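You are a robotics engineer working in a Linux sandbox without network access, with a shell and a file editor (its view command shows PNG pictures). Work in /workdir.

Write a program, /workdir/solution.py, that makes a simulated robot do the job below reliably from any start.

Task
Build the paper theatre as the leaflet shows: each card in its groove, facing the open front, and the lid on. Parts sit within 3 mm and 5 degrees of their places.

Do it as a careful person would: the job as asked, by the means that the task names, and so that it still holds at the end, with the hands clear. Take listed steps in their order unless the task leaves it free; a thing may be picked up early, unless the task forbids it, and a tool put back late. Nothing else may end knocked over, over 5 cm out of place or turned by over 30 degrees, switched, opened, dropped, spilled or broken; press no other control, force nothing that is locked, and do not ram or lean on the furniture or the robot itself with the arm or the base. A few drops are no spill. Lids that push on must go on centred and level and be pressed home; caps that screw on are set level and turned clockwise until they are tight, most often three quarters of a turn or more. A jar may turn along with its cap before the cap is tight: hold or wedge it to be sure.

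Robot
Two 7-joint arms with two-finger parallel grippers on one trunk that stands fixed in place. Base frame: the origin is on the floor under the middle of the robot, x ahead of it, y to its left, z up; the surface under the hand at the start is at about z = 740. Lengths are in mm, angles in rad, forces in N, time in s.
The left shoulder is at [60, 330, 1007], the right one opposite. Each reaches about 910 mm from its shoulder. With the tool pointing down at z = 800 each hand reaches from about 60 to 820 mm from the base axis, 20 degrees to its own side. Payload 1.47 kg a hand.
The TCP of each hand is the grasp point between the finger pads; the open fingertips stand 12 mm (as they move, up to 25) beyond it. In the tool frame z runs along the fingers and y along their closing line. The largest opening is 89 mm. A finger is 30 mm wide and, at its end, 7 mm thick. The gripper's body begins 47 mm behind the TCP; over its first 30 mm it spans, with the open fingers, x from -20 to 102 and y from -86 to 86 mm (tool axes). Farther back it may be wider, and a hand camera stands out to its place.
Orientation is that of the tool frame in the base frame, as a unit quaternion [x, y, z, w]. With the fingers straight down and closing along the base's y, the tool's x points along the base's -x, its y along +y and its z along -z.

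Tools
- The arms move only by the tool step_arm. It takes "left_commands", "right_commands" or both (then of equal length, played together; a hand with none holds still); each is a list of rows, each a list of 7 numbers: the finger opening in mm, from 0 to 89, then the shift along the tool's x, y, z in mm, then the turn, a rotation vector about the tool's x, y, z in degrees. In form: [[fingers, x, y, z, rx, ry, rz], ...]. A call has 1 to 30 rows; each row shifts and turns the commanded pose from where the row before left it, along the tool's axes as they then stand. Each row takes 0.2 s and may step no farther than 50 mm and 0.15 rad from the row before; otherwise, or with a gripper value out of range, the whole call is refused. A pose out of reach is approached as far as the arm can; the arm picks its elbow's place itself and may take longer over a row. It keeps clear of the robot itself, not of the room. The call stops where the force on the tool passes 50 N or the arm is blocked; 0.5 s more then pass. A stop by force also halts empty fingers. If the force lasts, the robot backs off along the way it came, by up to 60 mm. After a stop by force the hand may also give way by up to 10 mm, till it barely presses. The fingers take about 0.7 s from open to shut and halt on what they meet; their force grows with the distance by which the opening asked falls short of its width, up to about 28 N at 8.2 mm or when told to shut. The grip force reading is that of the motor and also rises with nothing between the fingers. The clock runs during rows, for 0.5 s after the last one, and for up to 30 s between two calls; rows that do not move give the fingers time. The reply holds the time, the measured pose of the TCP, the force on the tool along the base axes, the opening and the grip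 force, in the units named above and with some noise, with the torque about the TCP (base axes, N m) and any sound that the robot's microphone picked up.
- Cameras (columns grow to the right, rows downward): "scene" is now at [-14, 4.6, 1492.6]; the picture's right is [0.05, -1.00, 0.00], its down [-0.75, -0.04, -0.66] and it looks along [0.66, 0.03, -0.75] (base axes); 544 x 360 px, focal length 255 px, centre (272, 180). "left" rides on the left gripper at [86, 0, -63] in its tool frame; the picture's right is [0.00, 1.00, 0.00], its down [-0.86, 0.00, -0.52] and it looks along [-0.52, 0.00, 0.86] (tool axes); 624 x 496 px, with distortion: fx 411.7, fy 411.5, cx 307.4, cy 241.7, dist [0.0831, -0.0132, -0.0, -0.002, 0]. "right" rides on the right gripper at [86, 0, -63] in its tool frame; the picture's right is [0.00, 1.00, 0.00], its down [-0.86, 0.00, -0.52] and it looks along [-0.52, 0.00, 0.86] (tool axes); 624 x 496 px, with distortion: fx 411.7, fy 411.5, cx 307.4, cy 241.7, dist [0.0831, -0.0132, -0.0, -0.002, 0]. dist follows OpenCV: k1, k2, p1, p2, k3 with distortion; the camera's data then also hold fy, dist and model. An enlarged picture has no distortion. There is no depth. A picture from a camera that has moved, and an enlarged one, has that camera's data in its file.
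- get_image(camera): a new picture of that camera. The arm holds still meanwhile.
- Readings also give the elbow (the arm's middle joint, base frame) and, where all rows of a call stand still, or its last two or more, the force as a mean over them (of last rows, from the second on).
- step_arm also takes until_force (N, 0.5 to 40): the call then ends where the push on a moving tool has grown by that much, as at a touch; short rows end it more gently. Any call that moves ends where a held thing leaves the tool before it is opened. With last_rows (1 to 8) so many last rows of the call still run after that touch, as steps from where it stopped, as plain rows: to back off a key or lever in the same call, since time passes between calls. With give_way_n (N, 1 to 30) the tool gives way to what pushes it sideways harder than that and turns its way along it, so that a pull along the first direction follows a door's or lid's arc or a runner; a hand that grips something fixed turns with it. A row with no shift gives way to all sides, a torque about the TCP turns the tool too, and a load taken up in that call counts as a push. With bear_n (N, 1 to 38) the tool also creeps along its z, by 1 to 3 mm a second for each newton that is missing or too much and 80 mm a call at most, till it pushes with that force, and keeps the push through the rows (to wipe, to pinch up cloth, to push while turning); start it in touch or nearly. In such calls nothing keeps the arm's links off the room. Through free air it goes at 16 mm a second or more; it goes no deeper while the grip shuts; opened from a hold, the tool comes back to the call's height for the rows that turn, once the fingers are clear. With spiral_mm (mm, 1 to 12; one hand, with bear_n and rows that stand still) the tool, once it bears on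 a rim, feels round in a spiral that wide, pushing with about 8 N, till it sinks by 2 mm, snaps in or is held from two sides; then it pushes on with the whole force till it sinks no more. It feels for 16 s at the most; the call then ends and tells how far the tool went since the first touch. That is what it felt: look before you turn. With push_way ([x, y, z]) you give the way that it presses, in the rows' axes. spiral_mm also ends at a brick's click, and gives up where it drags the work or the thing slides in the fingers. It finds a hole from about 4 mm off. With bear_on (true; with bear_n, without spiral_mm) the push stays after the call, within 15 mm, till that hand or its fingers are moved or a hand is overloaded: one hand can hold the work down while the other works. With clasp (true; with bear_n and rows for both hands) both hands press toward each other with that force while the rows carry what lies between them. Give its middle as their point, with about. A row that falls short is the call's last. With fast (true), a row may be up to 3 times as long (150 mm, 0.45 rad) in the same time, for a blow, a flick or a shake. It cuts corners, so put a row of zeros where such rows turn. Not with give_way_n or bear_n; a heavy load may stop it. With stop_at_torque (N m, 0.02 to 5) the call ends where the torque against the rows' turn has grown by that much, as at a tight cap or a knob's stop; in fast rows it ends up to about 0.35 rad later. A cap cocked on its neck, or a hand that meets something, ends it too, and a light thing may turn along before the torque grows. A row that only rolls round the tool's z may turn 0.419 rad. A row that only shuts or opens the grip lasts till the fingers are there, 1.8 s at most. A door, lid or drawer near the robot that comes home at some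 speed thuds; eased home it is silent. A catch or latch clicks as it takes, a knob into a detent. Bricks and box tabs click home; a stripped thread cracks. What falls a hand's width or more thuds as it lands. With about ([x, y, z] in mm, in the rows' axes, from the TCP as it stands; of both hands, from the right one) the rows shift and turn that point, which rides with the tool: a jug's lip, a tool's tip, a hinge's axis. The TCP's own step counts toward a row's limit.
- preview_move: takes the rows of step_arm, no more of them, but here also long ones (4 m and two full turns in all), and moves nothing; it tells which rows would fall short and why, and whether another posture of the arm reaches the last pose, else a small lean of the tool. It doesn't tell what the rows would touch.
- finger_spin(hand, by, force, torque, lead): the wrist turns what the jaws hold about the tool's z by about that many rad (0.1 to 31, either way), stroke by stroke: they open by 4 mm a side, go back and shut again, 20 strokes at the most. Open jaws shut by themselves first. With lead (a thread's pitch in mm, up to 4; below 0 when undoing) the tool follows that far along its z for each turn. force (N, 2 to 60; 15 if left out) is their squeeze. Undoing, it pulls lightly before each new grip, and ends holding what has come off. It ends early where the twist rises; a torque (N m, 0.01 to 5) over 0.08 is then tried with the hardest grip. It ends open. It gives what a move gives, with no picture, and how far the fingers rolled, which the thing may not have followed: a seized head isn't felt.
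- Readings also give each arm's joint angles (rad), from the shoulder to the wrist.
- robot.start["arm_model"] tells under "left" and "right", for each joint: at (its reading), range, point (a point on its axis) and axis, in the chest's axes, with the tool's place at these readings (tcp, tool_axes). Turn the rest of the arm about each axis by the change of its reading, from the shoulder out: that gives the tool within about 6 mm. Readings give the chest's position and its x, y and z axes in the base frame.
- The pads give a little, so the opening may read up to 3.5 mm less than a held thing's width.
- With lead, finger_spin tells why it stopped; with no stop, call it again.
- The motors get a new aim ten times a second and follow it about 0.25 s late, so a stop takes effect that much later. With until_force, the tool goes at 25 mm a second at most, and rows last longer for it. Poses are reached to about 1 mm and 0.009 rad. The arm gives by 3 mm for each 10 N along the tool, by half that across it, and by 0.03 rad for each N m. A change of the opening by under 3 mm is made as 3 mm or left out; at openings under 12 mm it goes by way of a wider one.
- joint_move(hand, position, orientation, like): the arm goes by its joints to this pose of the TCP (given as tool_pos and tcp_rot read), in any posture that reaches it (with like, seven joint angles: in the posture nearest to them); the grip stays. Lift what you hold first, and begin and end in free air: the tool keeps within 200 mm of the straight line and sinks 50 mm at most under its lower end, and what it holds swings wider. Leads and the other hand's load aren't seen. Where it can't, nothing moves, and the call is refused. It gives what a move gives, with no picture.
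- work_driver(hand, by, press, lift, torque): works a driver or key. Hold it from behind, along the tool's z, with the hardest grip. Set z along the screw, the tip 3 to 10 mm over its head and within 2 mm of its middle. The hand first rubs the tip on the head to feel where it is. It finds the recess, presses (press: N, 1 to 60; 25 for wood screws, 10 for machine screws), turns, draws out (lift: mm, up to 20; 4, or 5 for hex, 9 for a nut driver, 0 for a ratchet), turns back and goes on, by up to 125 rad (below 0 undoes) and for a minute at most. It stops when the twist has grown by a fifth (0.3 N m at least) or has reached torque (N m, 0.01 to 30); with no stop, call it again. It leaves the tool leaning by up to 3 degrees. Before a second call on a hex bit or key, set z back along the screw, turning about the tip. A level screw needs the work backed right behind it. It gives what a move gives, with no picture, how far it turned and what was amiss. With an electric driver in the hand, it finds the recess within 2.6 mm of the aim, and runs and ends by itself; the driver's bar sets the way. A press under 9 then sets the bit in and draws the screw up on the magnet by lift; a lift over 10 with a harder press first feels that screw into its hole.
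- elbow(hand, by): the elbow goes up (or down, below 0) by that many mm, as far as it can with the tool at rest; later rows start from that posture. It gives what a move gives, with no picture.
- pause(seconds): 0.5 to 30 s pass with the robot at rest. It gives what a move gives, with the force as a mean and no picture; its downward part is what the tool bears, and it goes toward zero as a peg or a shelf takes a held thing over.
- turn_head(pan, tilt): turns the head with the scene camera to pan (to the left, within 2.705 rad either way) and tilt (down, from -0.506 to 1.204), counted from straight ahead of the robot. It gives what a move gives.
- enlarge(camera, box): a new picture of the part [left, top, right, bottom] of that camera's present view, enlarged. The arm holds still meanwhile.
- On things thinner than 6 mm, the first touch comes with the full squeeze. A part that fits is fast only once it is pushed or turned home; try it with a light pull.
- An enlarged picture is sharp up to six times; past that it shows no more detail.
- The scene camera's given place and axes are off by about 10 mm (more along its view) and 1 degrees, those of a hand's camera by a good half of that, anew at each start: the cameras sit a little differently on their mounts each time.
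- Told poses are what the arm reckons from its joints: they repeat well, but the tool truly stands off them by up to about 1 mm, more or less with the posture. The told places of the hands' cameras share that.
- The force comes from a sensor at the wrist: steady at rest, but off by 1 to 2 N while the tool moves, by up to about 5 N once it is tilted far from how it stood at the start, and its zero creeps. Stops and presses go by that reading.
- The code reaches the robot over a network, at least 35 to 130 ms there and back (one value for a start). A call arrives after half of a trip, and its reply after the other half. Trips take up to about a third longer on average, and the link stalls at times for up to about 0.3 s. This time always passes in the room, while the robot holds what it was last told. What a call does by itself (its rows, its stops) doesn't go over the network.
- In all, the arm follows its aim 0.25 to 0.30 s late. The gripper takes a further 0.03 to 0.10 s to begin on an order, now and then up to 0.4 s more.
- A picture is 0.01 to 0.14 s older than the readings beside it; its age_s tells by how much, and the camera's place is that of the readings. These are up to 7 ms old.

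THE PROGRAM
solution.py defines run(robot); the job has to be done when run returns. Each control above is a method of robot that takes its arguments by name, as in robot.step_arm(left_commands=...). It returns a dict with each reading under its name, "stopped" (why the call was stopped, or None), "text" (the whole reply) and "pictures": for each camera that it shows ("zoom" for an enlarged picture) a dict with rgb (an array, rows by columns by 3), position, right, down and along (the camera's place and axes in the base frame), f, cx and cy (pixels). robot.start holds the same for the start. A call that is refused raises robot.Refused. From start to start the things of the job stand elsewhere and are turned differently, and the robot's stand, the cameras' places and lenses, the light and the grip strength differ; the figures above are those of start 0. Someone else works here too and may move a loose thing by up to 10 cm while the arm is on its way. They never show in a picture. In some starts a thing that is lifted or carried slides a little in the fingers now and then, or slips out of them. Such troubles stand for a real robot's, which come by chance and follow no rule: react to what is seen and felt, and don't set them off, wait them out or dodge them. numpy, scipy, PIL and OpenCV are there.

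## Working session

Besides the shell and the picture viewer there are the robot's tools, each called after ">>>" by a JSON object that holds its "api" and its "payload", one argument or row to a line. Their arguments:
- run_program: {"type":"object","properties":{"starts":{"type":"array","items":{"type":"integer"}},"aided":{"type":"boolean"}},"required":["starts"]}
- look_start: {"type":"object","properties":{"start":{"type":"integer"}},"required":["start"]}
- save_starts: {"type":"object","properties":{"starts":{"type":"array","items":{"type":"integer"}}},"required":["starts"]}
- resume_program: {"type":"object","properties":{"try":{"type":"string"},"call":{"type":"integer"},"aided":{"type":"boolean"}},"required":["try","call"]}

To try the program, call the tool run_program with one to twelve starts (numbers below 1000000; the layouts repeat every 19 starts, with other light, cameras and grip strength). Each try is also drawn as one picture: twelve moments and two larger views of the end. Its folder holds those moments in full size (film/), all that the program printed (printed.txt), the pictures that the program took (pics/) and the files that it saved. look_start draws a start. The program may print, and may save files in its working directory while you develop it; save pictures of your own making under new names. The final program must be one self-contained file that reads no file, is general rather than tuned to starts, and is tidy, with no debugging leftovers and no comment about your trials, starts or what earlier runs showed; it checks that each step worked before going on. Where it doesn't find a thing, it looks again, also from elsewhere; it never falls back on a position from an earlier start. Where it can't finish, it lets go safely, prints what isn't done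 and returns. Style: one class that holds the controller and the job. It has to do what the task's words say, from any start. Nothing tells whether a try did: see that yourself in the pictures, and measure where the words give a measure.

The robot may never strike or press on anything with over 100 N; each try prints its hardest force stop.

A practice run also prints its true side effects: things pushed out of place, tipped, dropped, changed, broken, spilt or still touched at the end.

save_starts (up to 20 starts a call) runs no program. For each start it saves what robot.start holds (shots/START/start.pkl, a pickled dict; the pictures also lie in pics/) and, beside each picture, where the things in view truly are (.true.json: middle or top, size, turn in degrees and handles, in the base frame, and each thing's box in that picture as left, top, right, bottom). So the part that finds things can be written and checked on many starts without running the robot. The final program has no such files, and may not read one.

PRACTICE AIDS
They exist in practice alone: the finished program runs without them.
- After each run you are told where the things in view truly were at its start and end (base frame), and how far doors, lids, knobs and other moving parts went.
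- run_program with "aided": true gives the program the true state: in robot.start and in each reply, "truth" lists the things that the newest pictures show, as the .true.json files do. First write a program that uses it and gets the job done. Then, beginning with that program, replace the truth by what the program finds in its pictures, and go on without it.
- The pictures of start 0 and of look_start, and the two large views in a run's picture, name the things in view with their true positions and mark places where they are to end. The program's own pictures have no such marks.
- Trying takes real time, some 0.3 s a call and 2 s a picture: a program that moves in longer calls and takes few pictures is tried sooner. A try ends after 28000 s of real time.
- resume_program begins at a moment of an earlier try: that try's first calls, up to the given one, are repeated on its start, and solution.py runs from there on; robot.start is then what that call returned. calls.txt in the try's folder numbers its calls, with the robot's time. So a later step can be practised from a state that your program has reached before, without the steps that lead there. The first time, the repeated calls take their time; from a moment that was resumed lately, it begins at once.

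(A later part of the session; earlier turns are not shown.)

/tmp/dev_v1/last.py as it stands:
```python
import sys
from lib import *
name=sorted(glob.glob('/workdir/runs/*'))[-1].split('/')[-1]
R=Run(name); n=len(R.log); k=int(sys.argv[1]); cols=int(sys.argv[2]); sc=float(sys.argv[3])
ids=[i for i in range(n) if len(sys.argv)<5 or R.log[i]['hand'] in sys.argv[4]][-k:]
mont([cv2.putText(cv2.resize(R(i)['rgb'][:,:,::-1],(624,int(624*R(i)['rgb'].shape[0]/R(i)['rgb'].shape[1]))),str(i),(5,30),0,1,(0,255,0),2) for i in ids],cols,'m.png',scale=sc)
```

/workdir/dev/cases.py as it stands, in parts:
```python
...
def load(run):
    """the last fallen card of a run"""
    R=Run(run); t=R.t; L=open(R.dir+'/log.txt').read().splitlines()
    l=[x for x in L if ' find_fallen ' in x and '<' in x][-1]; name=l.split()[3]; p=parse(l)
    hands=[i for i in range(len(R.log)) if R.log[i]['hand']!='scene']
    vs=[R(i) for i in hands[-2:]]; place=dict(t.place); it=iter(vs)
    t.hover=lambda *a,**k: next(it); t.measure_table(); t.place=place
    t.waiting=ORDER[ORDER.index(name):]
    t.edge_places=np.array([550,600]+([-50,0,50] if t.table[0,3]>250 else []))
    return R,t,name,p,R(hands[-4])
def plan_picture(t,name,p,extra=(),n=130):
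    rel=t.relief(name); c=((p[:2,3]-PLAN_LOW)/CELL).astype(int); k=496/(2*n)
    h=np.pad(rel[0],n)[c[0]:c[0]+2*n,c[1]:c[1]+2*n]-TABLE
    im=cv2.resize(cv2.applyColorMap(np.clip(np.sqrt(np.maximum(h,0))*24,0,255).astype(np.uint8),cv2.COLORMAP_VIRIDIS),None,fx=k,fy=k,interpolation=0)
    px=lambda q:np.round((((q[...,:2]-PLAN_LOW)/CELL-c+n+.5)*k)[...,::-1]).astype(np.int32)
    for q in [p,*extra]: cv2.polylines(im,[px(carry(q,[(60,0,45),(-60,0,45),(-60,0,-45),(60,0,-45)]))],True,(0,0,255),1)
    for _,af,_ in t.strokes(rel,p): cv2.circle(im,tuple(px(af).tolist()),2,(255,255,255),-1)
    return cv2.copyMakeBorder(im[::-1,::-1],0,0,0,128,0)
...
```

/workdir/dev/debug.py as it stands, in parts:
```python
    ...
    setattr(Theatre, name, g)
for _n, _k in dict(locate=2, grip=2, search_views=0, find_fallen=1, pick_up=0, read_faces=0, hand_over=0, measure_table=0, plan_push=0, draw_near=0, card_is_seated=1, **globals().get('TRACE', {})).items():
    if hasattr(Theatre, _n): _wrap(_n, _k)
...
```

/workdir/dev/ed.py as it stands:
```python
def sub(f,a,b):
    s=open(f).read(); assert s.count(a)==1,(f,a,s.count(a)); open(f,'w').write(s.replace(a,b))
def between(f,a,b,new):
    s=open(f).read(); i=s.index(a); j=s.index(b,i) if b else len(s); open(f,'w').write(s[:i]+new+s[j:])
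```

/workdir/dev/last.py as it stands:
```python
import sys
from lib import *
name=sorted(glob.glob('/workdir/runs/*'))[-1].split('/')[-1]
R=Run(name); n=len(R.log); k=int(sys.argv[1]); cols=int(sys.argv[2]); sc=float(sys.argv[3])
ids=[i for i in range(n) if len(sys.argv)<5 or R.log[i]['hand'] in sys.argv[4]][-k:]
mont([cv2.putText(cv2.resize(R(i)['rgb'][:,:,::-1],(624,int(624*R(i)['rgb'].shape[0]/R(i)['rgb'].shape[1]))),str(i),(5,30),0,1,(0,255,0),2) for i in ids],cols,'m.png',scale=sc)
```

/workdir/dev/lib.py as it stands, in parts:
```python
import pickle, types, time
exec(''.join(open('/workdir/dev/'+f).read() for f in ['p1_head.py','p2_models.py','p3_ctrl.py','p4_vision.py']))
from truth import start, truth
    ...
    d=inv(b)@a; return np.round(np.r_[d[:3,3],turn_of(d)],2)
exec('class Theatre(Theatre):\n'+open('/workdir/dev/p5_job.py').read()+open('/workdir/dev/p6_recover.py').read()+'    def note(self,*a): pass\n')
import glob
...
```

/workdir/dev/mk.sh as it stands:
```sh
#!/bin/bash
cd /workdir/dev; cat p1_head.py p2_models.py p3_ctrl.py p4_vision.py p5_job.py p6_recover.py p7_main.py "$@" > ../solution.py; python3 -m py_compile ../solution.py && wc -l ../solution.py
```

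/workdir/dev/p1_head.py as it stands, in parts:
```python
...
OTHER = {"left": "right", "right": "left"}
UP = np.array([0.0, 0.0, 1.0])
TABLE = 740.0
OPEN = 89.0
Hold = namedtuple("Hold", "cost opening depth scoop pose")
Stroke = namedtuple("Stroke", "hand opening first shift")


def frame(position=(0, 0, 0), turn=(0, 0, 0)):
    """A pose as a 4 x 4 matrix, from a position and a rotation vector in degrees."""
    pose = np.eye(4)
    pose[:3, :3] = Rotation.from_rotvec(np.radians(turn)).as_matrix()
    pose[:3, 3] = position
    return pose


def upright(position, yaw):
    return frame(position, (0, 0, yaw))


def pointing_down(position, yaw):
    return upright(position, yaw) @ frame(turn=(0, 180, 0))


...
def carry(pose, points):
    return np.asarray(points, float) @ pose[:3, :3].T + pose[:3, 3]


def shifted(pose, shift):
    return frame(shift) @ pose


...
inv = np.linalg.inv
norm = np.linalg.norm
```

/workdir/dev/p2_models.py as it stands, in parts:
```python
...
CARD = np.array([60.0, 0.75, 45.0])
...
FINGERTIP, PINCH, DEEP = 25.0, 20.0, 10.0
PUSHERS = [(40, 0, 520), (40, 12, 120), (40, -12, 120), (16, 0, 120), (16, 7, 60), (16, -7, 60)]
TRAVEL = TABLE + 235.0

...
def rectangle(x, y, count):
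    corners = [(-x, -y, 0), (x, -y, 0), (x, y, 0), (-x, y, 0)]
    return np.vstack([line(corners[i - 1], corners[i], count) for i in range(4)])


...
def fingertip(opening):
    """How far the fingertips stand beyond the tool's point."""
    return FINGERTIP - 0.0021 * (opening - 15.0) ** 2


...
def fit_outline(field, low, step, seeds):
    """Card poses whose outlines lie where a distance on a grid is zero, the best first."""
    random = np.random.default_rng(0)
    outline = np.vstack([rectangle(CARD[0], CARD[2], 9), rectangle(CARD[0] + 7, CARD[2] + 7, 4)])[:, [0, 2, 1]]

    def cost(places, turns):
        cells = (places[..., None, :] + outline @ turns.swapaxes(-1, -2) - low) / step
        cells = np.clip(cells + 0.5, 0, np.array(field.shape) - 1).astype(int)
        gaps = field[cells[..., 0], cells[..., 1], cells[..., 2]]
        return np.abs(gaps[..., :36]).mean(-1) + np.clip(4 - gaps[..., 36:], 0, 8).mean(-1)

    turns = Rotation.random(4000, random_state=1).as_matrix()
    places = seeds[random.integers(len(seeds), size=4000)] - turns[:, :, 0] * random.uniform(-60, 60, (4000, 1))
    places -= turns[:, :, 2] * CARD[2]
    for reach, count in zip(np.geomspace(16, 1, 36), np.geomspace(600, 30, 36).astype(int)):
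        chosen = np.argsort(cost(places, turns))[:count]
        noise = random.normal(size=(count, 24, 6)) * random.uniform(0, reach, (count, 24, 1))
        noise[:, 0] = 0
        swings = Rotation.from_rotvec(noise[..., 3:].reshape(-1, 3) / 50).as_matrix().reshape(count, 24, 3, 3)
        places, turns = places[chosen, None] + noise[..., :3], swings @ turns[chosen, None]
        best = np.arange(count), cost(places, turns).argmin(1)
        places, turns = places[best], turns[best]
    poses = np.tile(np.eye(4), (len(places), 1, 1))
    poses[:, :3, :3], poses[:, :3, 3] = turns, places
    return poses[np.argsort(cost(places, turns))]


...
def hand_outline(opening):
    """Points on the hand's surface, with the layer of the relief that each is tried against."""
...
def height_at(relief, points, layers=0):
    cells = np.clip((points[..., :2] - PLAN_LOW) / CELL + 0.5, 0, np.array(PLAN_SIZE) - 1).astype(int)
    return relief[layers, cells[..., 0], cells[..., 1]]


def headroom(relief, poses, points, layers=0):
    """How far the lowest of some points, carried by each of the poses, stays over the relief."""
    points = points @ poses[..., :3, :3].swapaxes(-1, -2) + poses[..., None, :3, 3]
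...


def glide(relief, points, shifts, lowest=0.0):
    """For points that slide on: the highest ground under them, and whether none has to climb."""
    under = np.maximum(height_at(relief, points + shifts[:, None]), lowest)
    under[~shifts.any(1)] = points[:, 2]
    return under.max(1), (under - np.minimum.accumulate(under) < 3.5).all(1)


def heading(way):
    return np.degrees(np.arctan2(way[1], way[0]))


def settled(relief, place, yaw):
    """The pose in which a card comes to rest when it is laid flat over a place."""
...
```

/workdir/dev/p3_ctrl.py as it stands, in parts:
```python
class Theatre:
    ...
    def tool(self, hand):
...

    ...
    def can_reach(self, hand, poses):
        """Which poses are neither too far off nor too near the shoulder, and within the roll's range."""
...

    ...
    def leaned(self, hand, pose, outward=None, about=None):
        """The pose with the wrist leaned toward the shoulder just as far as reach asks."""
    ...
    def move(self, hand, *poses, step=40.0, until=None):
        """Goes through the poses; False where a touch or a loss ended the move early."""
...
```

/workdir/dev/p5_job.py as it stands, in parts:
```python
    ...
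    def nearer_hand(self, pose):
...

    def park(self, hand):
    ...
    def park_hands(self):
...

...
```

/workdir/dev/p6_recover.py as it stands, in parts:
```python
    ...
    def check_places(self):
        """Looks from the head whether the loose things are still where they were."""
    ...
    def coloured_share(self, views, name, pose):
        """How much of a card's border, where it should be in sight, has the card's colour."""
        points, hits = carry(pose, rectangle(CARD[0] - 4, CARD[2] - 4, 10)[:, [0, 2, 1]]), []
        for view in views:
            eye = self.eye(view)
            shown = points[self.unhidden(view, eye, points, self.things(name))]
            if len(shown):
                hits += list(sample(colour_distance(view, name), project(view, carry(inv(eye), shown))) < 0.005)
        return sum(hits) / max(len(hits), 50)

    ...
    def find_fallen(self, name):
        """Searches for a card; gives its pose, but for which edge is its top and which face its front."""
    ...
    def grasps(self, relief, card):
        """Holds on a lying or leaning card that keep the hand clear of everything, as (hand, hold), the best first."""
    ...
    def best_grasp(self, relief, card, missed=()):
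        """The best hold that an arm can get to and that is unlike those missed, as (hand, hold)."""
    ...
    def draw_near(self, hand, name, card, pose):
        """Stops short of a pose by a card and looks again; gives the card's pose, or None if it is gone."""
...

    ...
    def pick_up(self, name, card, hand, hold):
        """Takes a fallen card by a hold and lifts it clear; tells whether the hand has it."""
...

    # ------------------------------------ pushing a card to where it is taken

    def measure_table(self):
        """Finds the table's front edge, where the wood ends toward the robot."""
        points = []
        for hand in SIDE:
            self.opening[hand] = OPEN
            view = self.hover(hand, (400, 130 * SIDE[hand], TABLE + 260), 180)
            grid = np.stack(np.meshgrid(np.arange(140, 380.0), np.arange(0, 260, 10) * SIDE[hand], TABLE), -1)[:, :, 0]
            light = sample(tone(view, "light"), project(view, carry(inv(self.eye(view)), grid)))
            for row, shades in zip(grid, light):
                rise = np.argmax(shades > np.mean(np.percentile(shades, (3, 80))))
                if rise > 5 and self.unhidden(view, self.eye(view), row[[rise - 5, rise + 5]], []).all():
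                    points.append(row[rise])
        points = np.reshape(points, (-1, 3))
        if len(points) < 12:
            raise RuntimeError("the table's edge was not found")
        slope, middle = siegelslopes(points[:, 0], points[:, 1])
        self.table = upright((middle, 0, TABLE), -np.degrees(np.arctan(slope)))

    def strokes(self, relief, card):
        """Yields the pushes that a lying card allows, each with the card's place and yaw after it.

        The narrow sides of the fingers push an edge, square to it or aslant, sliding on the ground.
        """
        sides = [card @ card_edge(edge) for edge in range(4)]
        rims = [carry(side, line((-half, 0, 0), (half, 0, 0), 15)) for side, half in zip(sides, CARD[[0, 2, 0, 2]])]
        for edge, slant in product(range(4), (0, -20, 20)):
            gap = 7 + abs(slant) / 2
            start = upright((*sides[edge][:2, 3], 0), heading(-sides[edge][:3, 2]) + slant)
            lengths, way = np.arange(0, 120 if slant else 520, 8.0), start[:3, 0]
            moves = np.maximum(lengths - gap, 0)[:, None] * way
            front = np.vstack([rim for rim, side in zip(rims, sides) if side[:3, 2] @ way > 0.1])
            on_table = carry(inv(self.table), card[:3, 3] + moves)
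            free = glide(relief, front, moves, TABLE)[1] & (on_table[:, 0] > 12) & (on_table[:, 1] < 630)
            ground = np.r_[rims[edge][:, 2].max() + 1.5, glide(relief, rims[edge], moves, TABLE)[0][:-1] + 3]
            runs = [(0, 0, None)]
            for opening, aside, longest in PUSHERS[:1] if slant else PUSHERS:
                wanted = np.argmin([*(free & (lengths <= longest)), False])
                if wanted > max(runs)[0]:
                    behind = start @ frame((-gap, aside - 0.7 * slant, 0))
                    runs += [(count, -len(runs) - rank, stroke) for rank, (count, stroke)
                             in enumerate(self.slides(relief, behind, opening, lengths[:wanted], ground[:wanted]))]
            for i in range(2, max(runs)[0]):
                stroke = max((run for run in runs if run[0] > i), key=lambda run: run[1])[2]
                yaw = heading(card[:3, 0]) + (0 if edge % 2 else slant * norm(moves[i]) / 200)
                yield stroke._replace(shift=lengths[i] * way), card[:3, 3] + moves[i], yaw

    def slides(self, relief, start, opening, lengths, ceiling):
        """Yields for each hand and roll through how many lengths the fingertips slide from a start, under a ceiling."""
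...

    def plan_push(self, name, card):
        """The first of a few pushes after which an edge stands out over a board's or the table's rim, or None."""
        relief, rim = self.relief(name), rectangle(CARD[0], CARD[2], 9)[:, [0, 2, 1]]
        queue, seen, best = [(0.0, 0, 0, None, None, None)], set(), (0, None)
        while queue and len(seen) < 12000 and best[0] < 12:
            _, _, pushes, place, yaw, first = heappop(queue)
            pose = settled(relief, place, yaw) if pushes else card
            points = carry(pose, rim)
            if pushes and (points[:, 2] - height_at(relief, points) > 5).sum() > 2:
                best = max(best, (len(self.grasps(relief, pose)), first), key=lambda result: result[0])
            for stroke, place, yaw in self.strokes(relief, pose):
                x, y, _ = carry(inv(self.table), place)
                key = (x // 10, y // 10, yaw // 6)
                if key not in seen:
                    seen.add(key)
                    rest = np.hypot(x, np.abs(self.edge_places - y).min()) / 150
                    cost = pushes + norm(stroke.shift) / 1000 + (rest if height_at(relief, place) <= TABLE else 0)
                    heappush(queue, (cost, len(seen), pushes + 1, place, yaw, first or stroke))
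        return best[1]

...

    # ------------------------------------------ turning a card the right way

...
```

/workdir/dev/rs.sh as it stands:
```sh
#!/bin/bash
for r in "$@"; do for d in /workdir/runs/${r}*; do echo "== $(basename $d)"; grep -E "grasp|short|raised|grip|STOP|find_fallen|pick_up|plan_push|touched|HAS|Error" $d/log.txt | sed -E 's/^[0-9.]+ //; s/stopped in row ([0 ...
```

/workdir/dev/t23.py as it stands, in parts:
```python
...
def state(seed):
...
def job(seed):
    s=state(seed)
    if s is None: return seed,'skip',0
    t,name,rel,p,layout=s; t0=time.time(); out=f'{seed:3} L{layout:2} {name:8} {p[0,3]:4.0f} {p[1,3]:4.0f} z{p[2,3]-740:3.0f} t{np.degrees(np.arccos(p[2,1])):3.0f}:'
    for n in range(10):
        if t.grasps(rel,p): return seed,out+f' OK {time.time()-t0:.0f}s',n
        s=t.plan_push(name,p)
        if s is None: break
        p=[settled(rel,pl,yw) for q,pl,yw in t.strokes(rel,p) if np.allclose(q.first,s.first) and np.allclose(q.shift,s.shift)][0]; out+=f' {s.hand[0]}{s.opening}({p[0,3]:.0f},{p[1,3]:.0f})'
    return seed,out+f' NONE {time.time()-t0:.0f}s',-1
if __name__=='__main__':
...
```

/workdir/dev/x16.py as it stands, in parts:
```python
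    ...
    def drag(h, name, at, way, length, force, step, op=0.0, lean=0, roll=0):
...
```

View /workdir/dev/m.png

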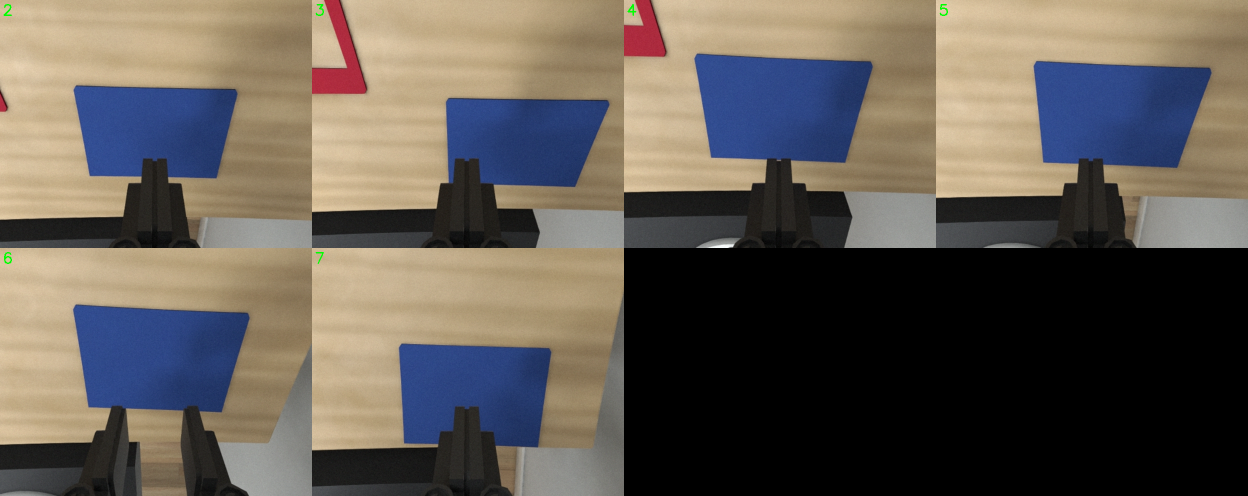

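```bash
cd /workdir/dev; python3 - <<'E'
from ed import *
between('x16.py',"    drag(h, 'sky', -20, 0, 60, 4, 6)",None,'''    drag(h, 'sky', 0, 0, 50, 8, 2.5); drag(h, 'sky', 0, 0, 10, 8, 2.5); drag(h, 'sky', 0, -90, 50, 8, 2.5);  drag(h, 'sky', 0, 90, 50, 5, 2.5); drag(h, 'sky', 0, -90, 50, 12, 4); drag(h, 'sky', 0, 45, 50, 8, 2.5, 0.0, 15)
    drag(h, 'cottage', 0, 180, 50, 8, 2.5); drag(h, 'cottage', 0, 90, 50, 8, 2.5); drag(h, 'fence', 0, 90, 50, 8, 2.5)
    t.park(h); h = 'left'
    drag(h, 'mountain', 0, 90, 60, 8, 2.5); drag(h, 'mountain', 0, 0, 60, 8, 2.5); drag(h, 'mountain', 0, 180, 60, 8, 2.5)
    drag(h, 'pine', 0, 180, 60, 8, 2.5); drag(h, 'orchard', 0, 0, 60, 8, 2.5); drag(h, 'orchard', 0, -90, 60, 8, 2.5)
''')
E
./mk.sh debug.py h.py x16.py
```

```text
1747 ../solution.py
```

>>> {"api": "resume_program", "payload": {
  "try": "015_start101",
  "call": 157,
  "aided": true
}}

```text
start 101: the program ran to its end; ended at 601 s after 112 calls; force stops 2, the hardest at 55 N; side effects: none; picture: runs/044_start101/film.png
truly, at the start (base frame, mm): theatre case middle [608.0, 122.0, 791.0], turned 88.0 degrees; sky card middle [705.0, -291.0, 791.0], turned -90.0 degrees; mountain card middle [563.0, 312.0, 791.0], turned -90.0 degrees; pine card middle [642.0, 453.0, 791.0], turned -90.0 degrees; cottage card middle [610.0, -296.0, 791.0], turned -90.0 degrees; orchard card middle [487.0, 452.0, 791.0], turned -90.0 degrees; fence card middle [656.0, -156.0, 791.0], turned -90.0 degrees; arch card middle [721.0, 313.0, 791.0], turned -90.0 degrees; theatre lid middle [512.0, -166.0, 763.0], turned -90.0 degrees; paper theatre parts board middle [592.0, -221.0, 749.0], turned -90.0 degrees; paper theatre parts board middle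 [604.0, 382.0, 749.0], turned -90.0 degrees
truly, at the end (base frame, mm): theatre case middle [450.0, 31.0, 791.0], turned -90.0 degrees; sky card middle [339.0, -532.0, 741.0], turned -91.0 degrees; mountain card middle [280.0, 498.0, 741.0], turned -89.0 degrees; pine card middle [329.0, 281.0, 741.0], turned -90.0 degrees; cottage card middle [341.0, -211.0, 741.0], turned -89.0 degrees; orchard card middle [282.0, 136.0, 741.0], turned -90.0 degrees; fence card middle [280.0, -88.0, 741.0], turned -89.0 degrees; arch card middle [647.0, 24.0, 741.0], turned -90.0 degrees; theatre lid middle [511.0, -166.0, 763.0], turned -90.0 degrees; paper theatre parts board middle [591.0, -221.0, 749.0], turned -90.0 degrees; paper theatre parts board middle [604.0, 382.0, 749.0], turned -90.0 degrees
```

```bash
cd /workdir/dev; grep -E "DRAG|Error|limit" ../runs/044*/log.txt | cut -c1-200;  python3 last.py 12 6 0.4 left,right
```

```text
392.9 #13 DRAG sky 0 0 50 F 8 step 2.50 op 0.00 lean 0 z 0.60 -> [48.00 -1.00] -1.00
404.1 #20 DRAG sky 0 0 10 F 8 step 2.50 op 0.00 lean 0 z 0.80 -> [-20.00 -57.00] 0.00
418.6 #27 DRAG sky 0 -90 50 F 8 step 2.50 op 0.00 lean 0 z 0.90 -> [1.00 -48.00] 0.00
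433.0 #34 DRAG sky 0 90 50 F 5 step 2.50 op 0.00 lean 0 z 1.00 -> [4.00 44.00] 0.00
446.0 #41 DRAG sky 0 -90 50 F 12 step 4 op 0.00 lean 0 z 0.70 -> [2.00 -48.00] 1.00
   STOP #46 step_arm: stopped in row 15 (right hand): the force on the tool passed its limit at 5 F [0.5, 0.0, -0.5] [-4.4, 6.6, 20.5] T [-0.01, 0.09, -0.01] [0.15, 0.3, -0.03] gap 30.0 0.0
459.7 #48 DRAG sky 0 45 50 F 8 step 2.50 op 0.00 lean 15 z 4.90 -> [21.00 -1.00] -1.00
475.2 #55 DRAG cottage 0 180 50 F 8 step 2.50 op 0.00 lean 0 z 1.00 -> [-40.00 2.00] 1.00
489.7 #62 DRAG cottage 0 90 50 F 8 step 2.50 op 0.00 lean 0 z 0.90 -> [4.00 37.00] 0.00
504.9 #69 DRAG fence 0 90 50 F 8 step 2.50 op 0.00 lean 0 z -0.40 -> [0.00 5.00] -1.00
526.4 #77 DRAG mountain 0 90 60 F 8 step 2.50 op 0.00 lean 0 z 0.80 -> [4.00 43.00] 0.00
541.6 #84 DRAG mountain 0 0 60 F 8 step 2.50 op 0.00 lean 0 z 0.60 -> [41.00 1.00] 0.00
556.9 #91 DRAG mountain 0 180 60 F 8 step 2.50 op 0.00 lean 0 z 0.90 -> [-47.00 3.00] 1.00
573.6 #98 DRAG pine 0 180 60 F 8 step 2.50 op 0.00 lean 0 z -0.70 -> [-49.00 0.00] 0.00
   STOP #103 step_arm: stopped in row 3 (left hand): the force on the tool passed its limit at 50  F [-0.3, 0.2, 1.5] [0.2, -0.1, -0.4] T [0.0, -0.01, -0.01] [0.03, 0.06, 0.01] gap 0.0 0.0
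585.5 #105 DRAG orchard 0 0 60 F 8 step 2.50 op 0.00 lean 0 z -1.00 -> [0.00 0.00] 0.00
600.9 #112 DRAG orchard 0 -90 60 F 8 step 2.50 op 0.00 lean 0 z -0.90 -> [1.00 -15.00] -1.00
```

View /workdir/dev/m.png

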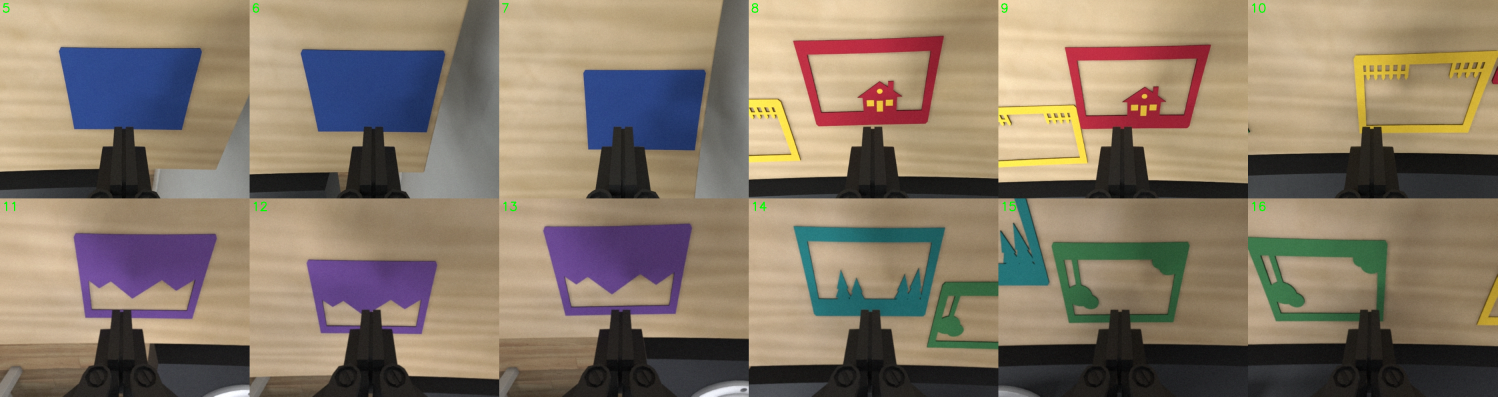

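```bash
cd /workdir/dev; cp p6_recover.py p6_v3.py; python3 - <<'E'
from ed import *
sub('p1_head.py','Stroke = namedtuple("Stroke", "hand opening first shift")\n','')
sub('p2_models.py','''
PUSHERS = [(40, 0, 520), (40, 12, 120), (40, -12, 120), (16, 0, 120), (16, 7, 60), (16, -7, 60)]''','')
between('p2_models.py','def glide(','def heading','''def card_ring(inset, count):
    """Points round a card, that far inside its outline."""
    return rectangle(CARD[0] - inset, CARD[2] - inset, count)[:, [0, 2, 1]]


''')
sub('p2_models.py','np.vstack([rectangle(CARD[0], CARD[2], 9), rectangle(CARD[0] + 7, CARD[2] + 7, 4)])[:, [0, 2, 1]]','np.vstack([card_ring(0, 9), card_ring(-7, 4)])')
sub('p6_recover.py','rectangle(CARD[0] - 4, CARD[2] - 4, 10)[:, [0, 2, 1]]','card_ring(4, 10)')
sub('p6_recover.py','# ------------------------------------ pushing a card to where it is taken','# ------------------------------------ sliding a card to where it is taken')
sub('p6_recover.py','''        self.table = upright((middle, 0, TABLE), -np.degrees(np.arctan(slope)))
''','''        self.table = upright((middle, 0, TABLE), -np.degrees(np.arctan(slope)))
        self.park_hands()
        relief = self.relief(name)
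        tried = [settled(relief, carry(self.table, (18, y, 0)), 90) for y in (-100, -50, 0, 50, 100, 550)]
        self.edge_places = np.array([card[1, 3] for card in tried if self.best_grasp(relief, card)] + [600])
''')
sub('p6_recover.py','''    def measure_table(self):
        """Finds the table's front edge, where the wood ends toward the robot."""''','''    def measure_table(self, name):
        """Finds the table's front edge, and the places along it where a hand gets under a card."""''')
between('p6_recover.py','    def strokes','    # ------------------------------------------ turning','''    def slides(self, relief, name, card):
        """Yields the shifts that a card can make without climbing, each with the spots that it may be pressed on.

        Such a spot has card under it whichever way up the card is, and level ground all the way.
        """
        rim, spots = carry(card, card_ring(0, 15)), card_ring(4, 5)
        spots = carry(card, np.vstack([spots, spots * 0.6, spots * 0.2]) if name == "sky" else spots)
        spots = spots[spots[:, 2] - height_at(relief, spots) < 3]
        for turn in np.arange(0, 360, 22.5):
            moves = np.arange(0, 125, 6.0)[:, None] * upright(0, heading(card[:3, 0]) + turn)[:3, 0]
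            under = np.maximum(height_at(relief, rim + moves[:, None]), TABLE)
            under[:2] = rim[:, 2], np.minimum(under[1], np.maximum(under[0], rim[:, 2]) + 1e3)
            level = np.abs(height_at(relief, spots + moves[:, None]) - height_at(relief, spots)) < 1.5
            level = np.logical_and.accumulate(level)
            on_table = carry(inv(self.table), card[:3, 3] + moves)
            free = (under - np.minimum.accumulate(under) < 3.5).all(1) & level.any(1)
            free &= (on_table[:, 0] > 12) & (on_table[:, 1] < 630)
            for i in range(2, np.argmin([*free[1:], False]) + 1):
                yield moves[i], spots[level[i]]

    def press(self, relief, card, shift, spots):
        """A hand and the poses in which its shut fingertips slide a card by one of the spots, or None."""
        tip = np.array([(x, y, fingertip(0)) for x in (-15, 15) for y in (-6.5, 6.5)])
        along = np.abs(card[:3, [0, 2]].T @ shift) / norm(shift)
        local = np.abs(carry(inv(card), spots))[:, [0, 2]] > CARD[[0, 2]] - 5
        order = np.argsort((spots - card[:3, 3]) @ shift / norm(shift) + 150 * local @ along)
        for spot, roll in product(spots[order], (0, 180, 90, 270, 45, 135, 225, 315)):
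            for hand in (self.nearer_hand(card), OTHER[self.nearer_hand(card)]):
                with suppress(RuntimeError):
                    ends = [self.leaned(hand, pointing_down(spot + end + UP * FINGERTIP, heading(shift) + roll))
                            for end in (0, shift)]
                    pose = min(ends, key=lambda end: -end[2, 2])
                    corners = carry(pose, tip)
                    lowest = corners[corners[:, 2] < corners[:, 2].min() + 1].mean(0)
                    poses = np.array([shifted(pose, spot + UP + part * shift - lowest) for part in np.linspace(0, 1, 12)])
                    if (pose[2, 2] < -0.82 and (headroom(relief, poses, *hand_outline(0)) > -1).all()
                            and self.can_reach(hand, shifted(poses, pose[:3, 2] * -8)).all()):
                        return hand, poses[0], poses[-1]
        return None

    def plan_drag(self, name, card):
        """The first of a few slides after which an edge stands out over a board's or the table's rim, or None."""
        relief = self.relief(name)
        queue, seen, best = [(0.0, 0, 0, card[:3, 3], None)], set(), (0, None)
        while queue and len(seen) < 9000 and best[0] < 12:
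            _, _, count, place, first = heappop(queue)
            pose = settled(relief, place, heading(card[:3, 0])) if count else card
            if count == 1:
                first = self.press(relief, card, *first)
                if first is None:
                    continue
            rim = carry(pose, card_ring(0, 9))
            clear = rim[:, 2] - height_at(relief, rim) > 5
            if count and clear.sum() > 2 and (rim[:, 2].max() > TABLE + 4 or np.abs(self.edge_places - place[1]).min() < 30):
                best = max(best, (len(self.grasps(relief, pose)), first), key=lambda result: result[0])
            for shift, spots in self.slides(relief, name, pose):
                after = place + shift
                if (key := (after[0] // 9, after[1] // 9)) not in seen:
                    seen.add(key)
                    rest = np.hypot(after[0] - self.table[0, 3], np.abs(self.edge_places - after[1]).min()) / 90
                    cost = count + norm(shift) / 1000 + (rest if height_at(relief, after) <= TABLE else 0)
                    heappush(queue, (cost, len(seen), count + 1, after, first or (shift, spots)))
        return best[1]

    def drag(self, name, card, hand, first, last):
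        """Presses on a card with the shut fingertips and slides it slowly over the ground."""
        self.opening[hand] = 0.0
        seen = self.draw_near(hand, name, card, first)
        if seen is not None and norm((seen - card)[:2, 3]) < 4:
            self.move(hand, shifted(first, UP * 6))
            touched = not self.move(hand, shifted(first, UP * -5), step=1.5, until=3)
            off = self.tool(hand)[2, 3] - first[2, 3]
            self.note("touched", touched, off)
            if touched and abs(off) < 4:
                self.move(hand, *[shifted(pose, UP * (off - 2.2)) for pose in (first, last)], step=2.5)
                self.note("dragged", self.state[hand + "_wrist_force"])
                self.last_seen = card[:3, 3] + (last - first)[:3, 3]
            self.move(hand, self.aim[hand] @ frame((0, 0, -25)), step=5)
        self.opening[hand] = OPEN

    def recover_card(self, name):
        """Takes up a card that has fallen or stuck; gives the hand that has it."""
        self.check_places()
        missed = []
        for _ in range(30):
            card = self.find_fallen(name)
            grasp = self.best_grasp(self.relief(name), card, missed)
            self.note("grasp", grasp)
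            if grasp:
                if self.pick_up(name, card, *grasp):
                    return grasp[0]
                missed.append(card @ grasp[1].pose)
                continue
            if self.edge_places is None:
                self.measure_table(name)
            drag = self.plan_drag(name, card) if card[2, 1] > 0.9 else None
            if drag:
                self.drag(name, card, *drag)
            elif not missed:
                raise LookupError(f"no way was found to get at the {name} card")
            else:
                missed.clear()
        raise LookupError(f"the {name} card could not be taken up")

''')
sub('p6_recover.py','            under[:2] = rim[:, 2], np.minimum(under[1], np.maximum(under[0], rim[:, 2]) + 1e3)\n','            under[0] = rim[:, 2]\n')
sub('debug.py','plan_push=0','plan_drag=0')
sub('cases.py','t.measure_table()','t.park_hands=lambda:0; t.best_grasp=lambda *a:None; t.measure_table(name)')
sub('cases.py','for _,af,_ in t.strokes(rel,p): cv2.circle(im,tuple(px(af)','for sh,_ in t.slides(rel,name,p): cv2.circle(im,tuple(px(p[:3,3]+sh)')
between('t23.py',"        s=t.plan_push","    return seed,out+f' NONE","""        s=t.plan_drag(name,p)
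        if s is None: break
        p=settled(rel,p[:3,3]+(s[2]-s[1])[:3,3]*0.85,heading(p[:3,0])); out+=f' {s[0][0]}({p[0,3]:.0f},{p[1,3]:.0f})'
""")
sub('t23.py','range(10)','range(20)')
E
sed -i 's/plan_push|touched/plan_drag|dragged|touched/' rs.sh; sed -i 's/plan_push/plan_drag/' sm.sh
time timeout 570 python3 t23.py 140 | tee t23.out
```

```text
  7 L17 sky       772 -266 z  5 t  5: r(822,-256) r(813,-261) r(827,-240) r(819,-253) r(867,-325) r(824,-261) r(807,-236) r(816,-241) r(867,-275) r(833,-253) r(854,-238) r(844,-236) r(834,-239) r(817,-329) r(867,-252) r(842,-269) r(821,-255) r(867,-286) r(839,-244) r(870,-290) NONE 166s
 28 L12 sky       771 -189 z  5 t  5: r(767,-245) r(772,-236) r(768,-282) OK 25s
 42 L 1 sky       738 -280 z  5 t  5: r(747,-267) r(755,-232) r(764,-288) r(770,-279) r(765,-271) OK 20s
 49 L 0 sky       777 -345 z 10 t 11: r(844,-319) r(844,-309) r(909,-337) r(884,-311) r(915,-312) r(906,-308) OK 93s
 55 L18 arch      675  285 z  7 t  0: l(649,302) l(640,257) l(638,247) OK 1s
 77 L 1 sky       707 -285 z 13 t 11: NONE 0s
 81 L 1 orchard   419  399 z  4 t  4: l(334,456) l(278,541) l(231,572) OK 0s
 91 L13 sky       713 -349 z 19 t  0: r(721,-343) r(730,-349) r(736,-357) r(753,-368) OK 8s
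 98 L 6 sky       734 -276 z 12 t 14: r(740,-268) r(818,-290) r(801,-354) r(813,-310) r(821,-280) r(822,-290) r(801,-369) r(825,-376) r(820,-335) r(814,-285) r(824,-287) r(825,-297) r(822,-272) r(852,-269) r(835,-332) r(828,-282) r(805,-365) r(843,-317) r(827,-304) r(814,-349) NONE 152s
109 L10 orchard   591  386 z  7 t  0: l(612,372) l(592,376) l(590,386) l(608,361) l(618,416) OK 2s
112 L 3 sky       741 -252 z  5 t  5: r(748,-217) r(746,-207) r(748,-197) r(746,-187) r(749,-172) r(747,-162) r(749,-152) r(747,-162) r(749,-152) r(747,-162) r(749,-152) r(747,-162) r(749,-152) r(747,-162) r(749,-152) r(747,-162) r(749,-152) r(747,-162) r(749,-152) r(747,-162) NONE 18s
116 L 4 orchard   429  457 z  5 t  4: l(333,489) l(256,557) l(227,566) OK 0s
119 L 8 sky       763 -326 z  4 t  4: r(788,-331) r(820,-279) r(835,-281) r(838,-291) r(868,-296) r(873,-316) r(863,-276) r(846,-265) r(836,-264) r(828,-270) r(866,-323) r(872,-348) r(856,-279) r(871,-281) r(856,-279) r(871,-281) r(856,-279) r(871,-281) r(856,-279) r(871,-281) NONE 109s
126 L 5 sky       889 -269 z 10 t 11: NONE 8s
133 L 9 sky       656 -273 z 19 t  0: NONE 0s
{-1: 7, 0: 99, 1: 14, 2: 12, 3: 4, 4: 1, 5: 2, 6: 1, 7: 0}
real	5m53.849s
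user	11m35.562s
sys	0m1.713s
```

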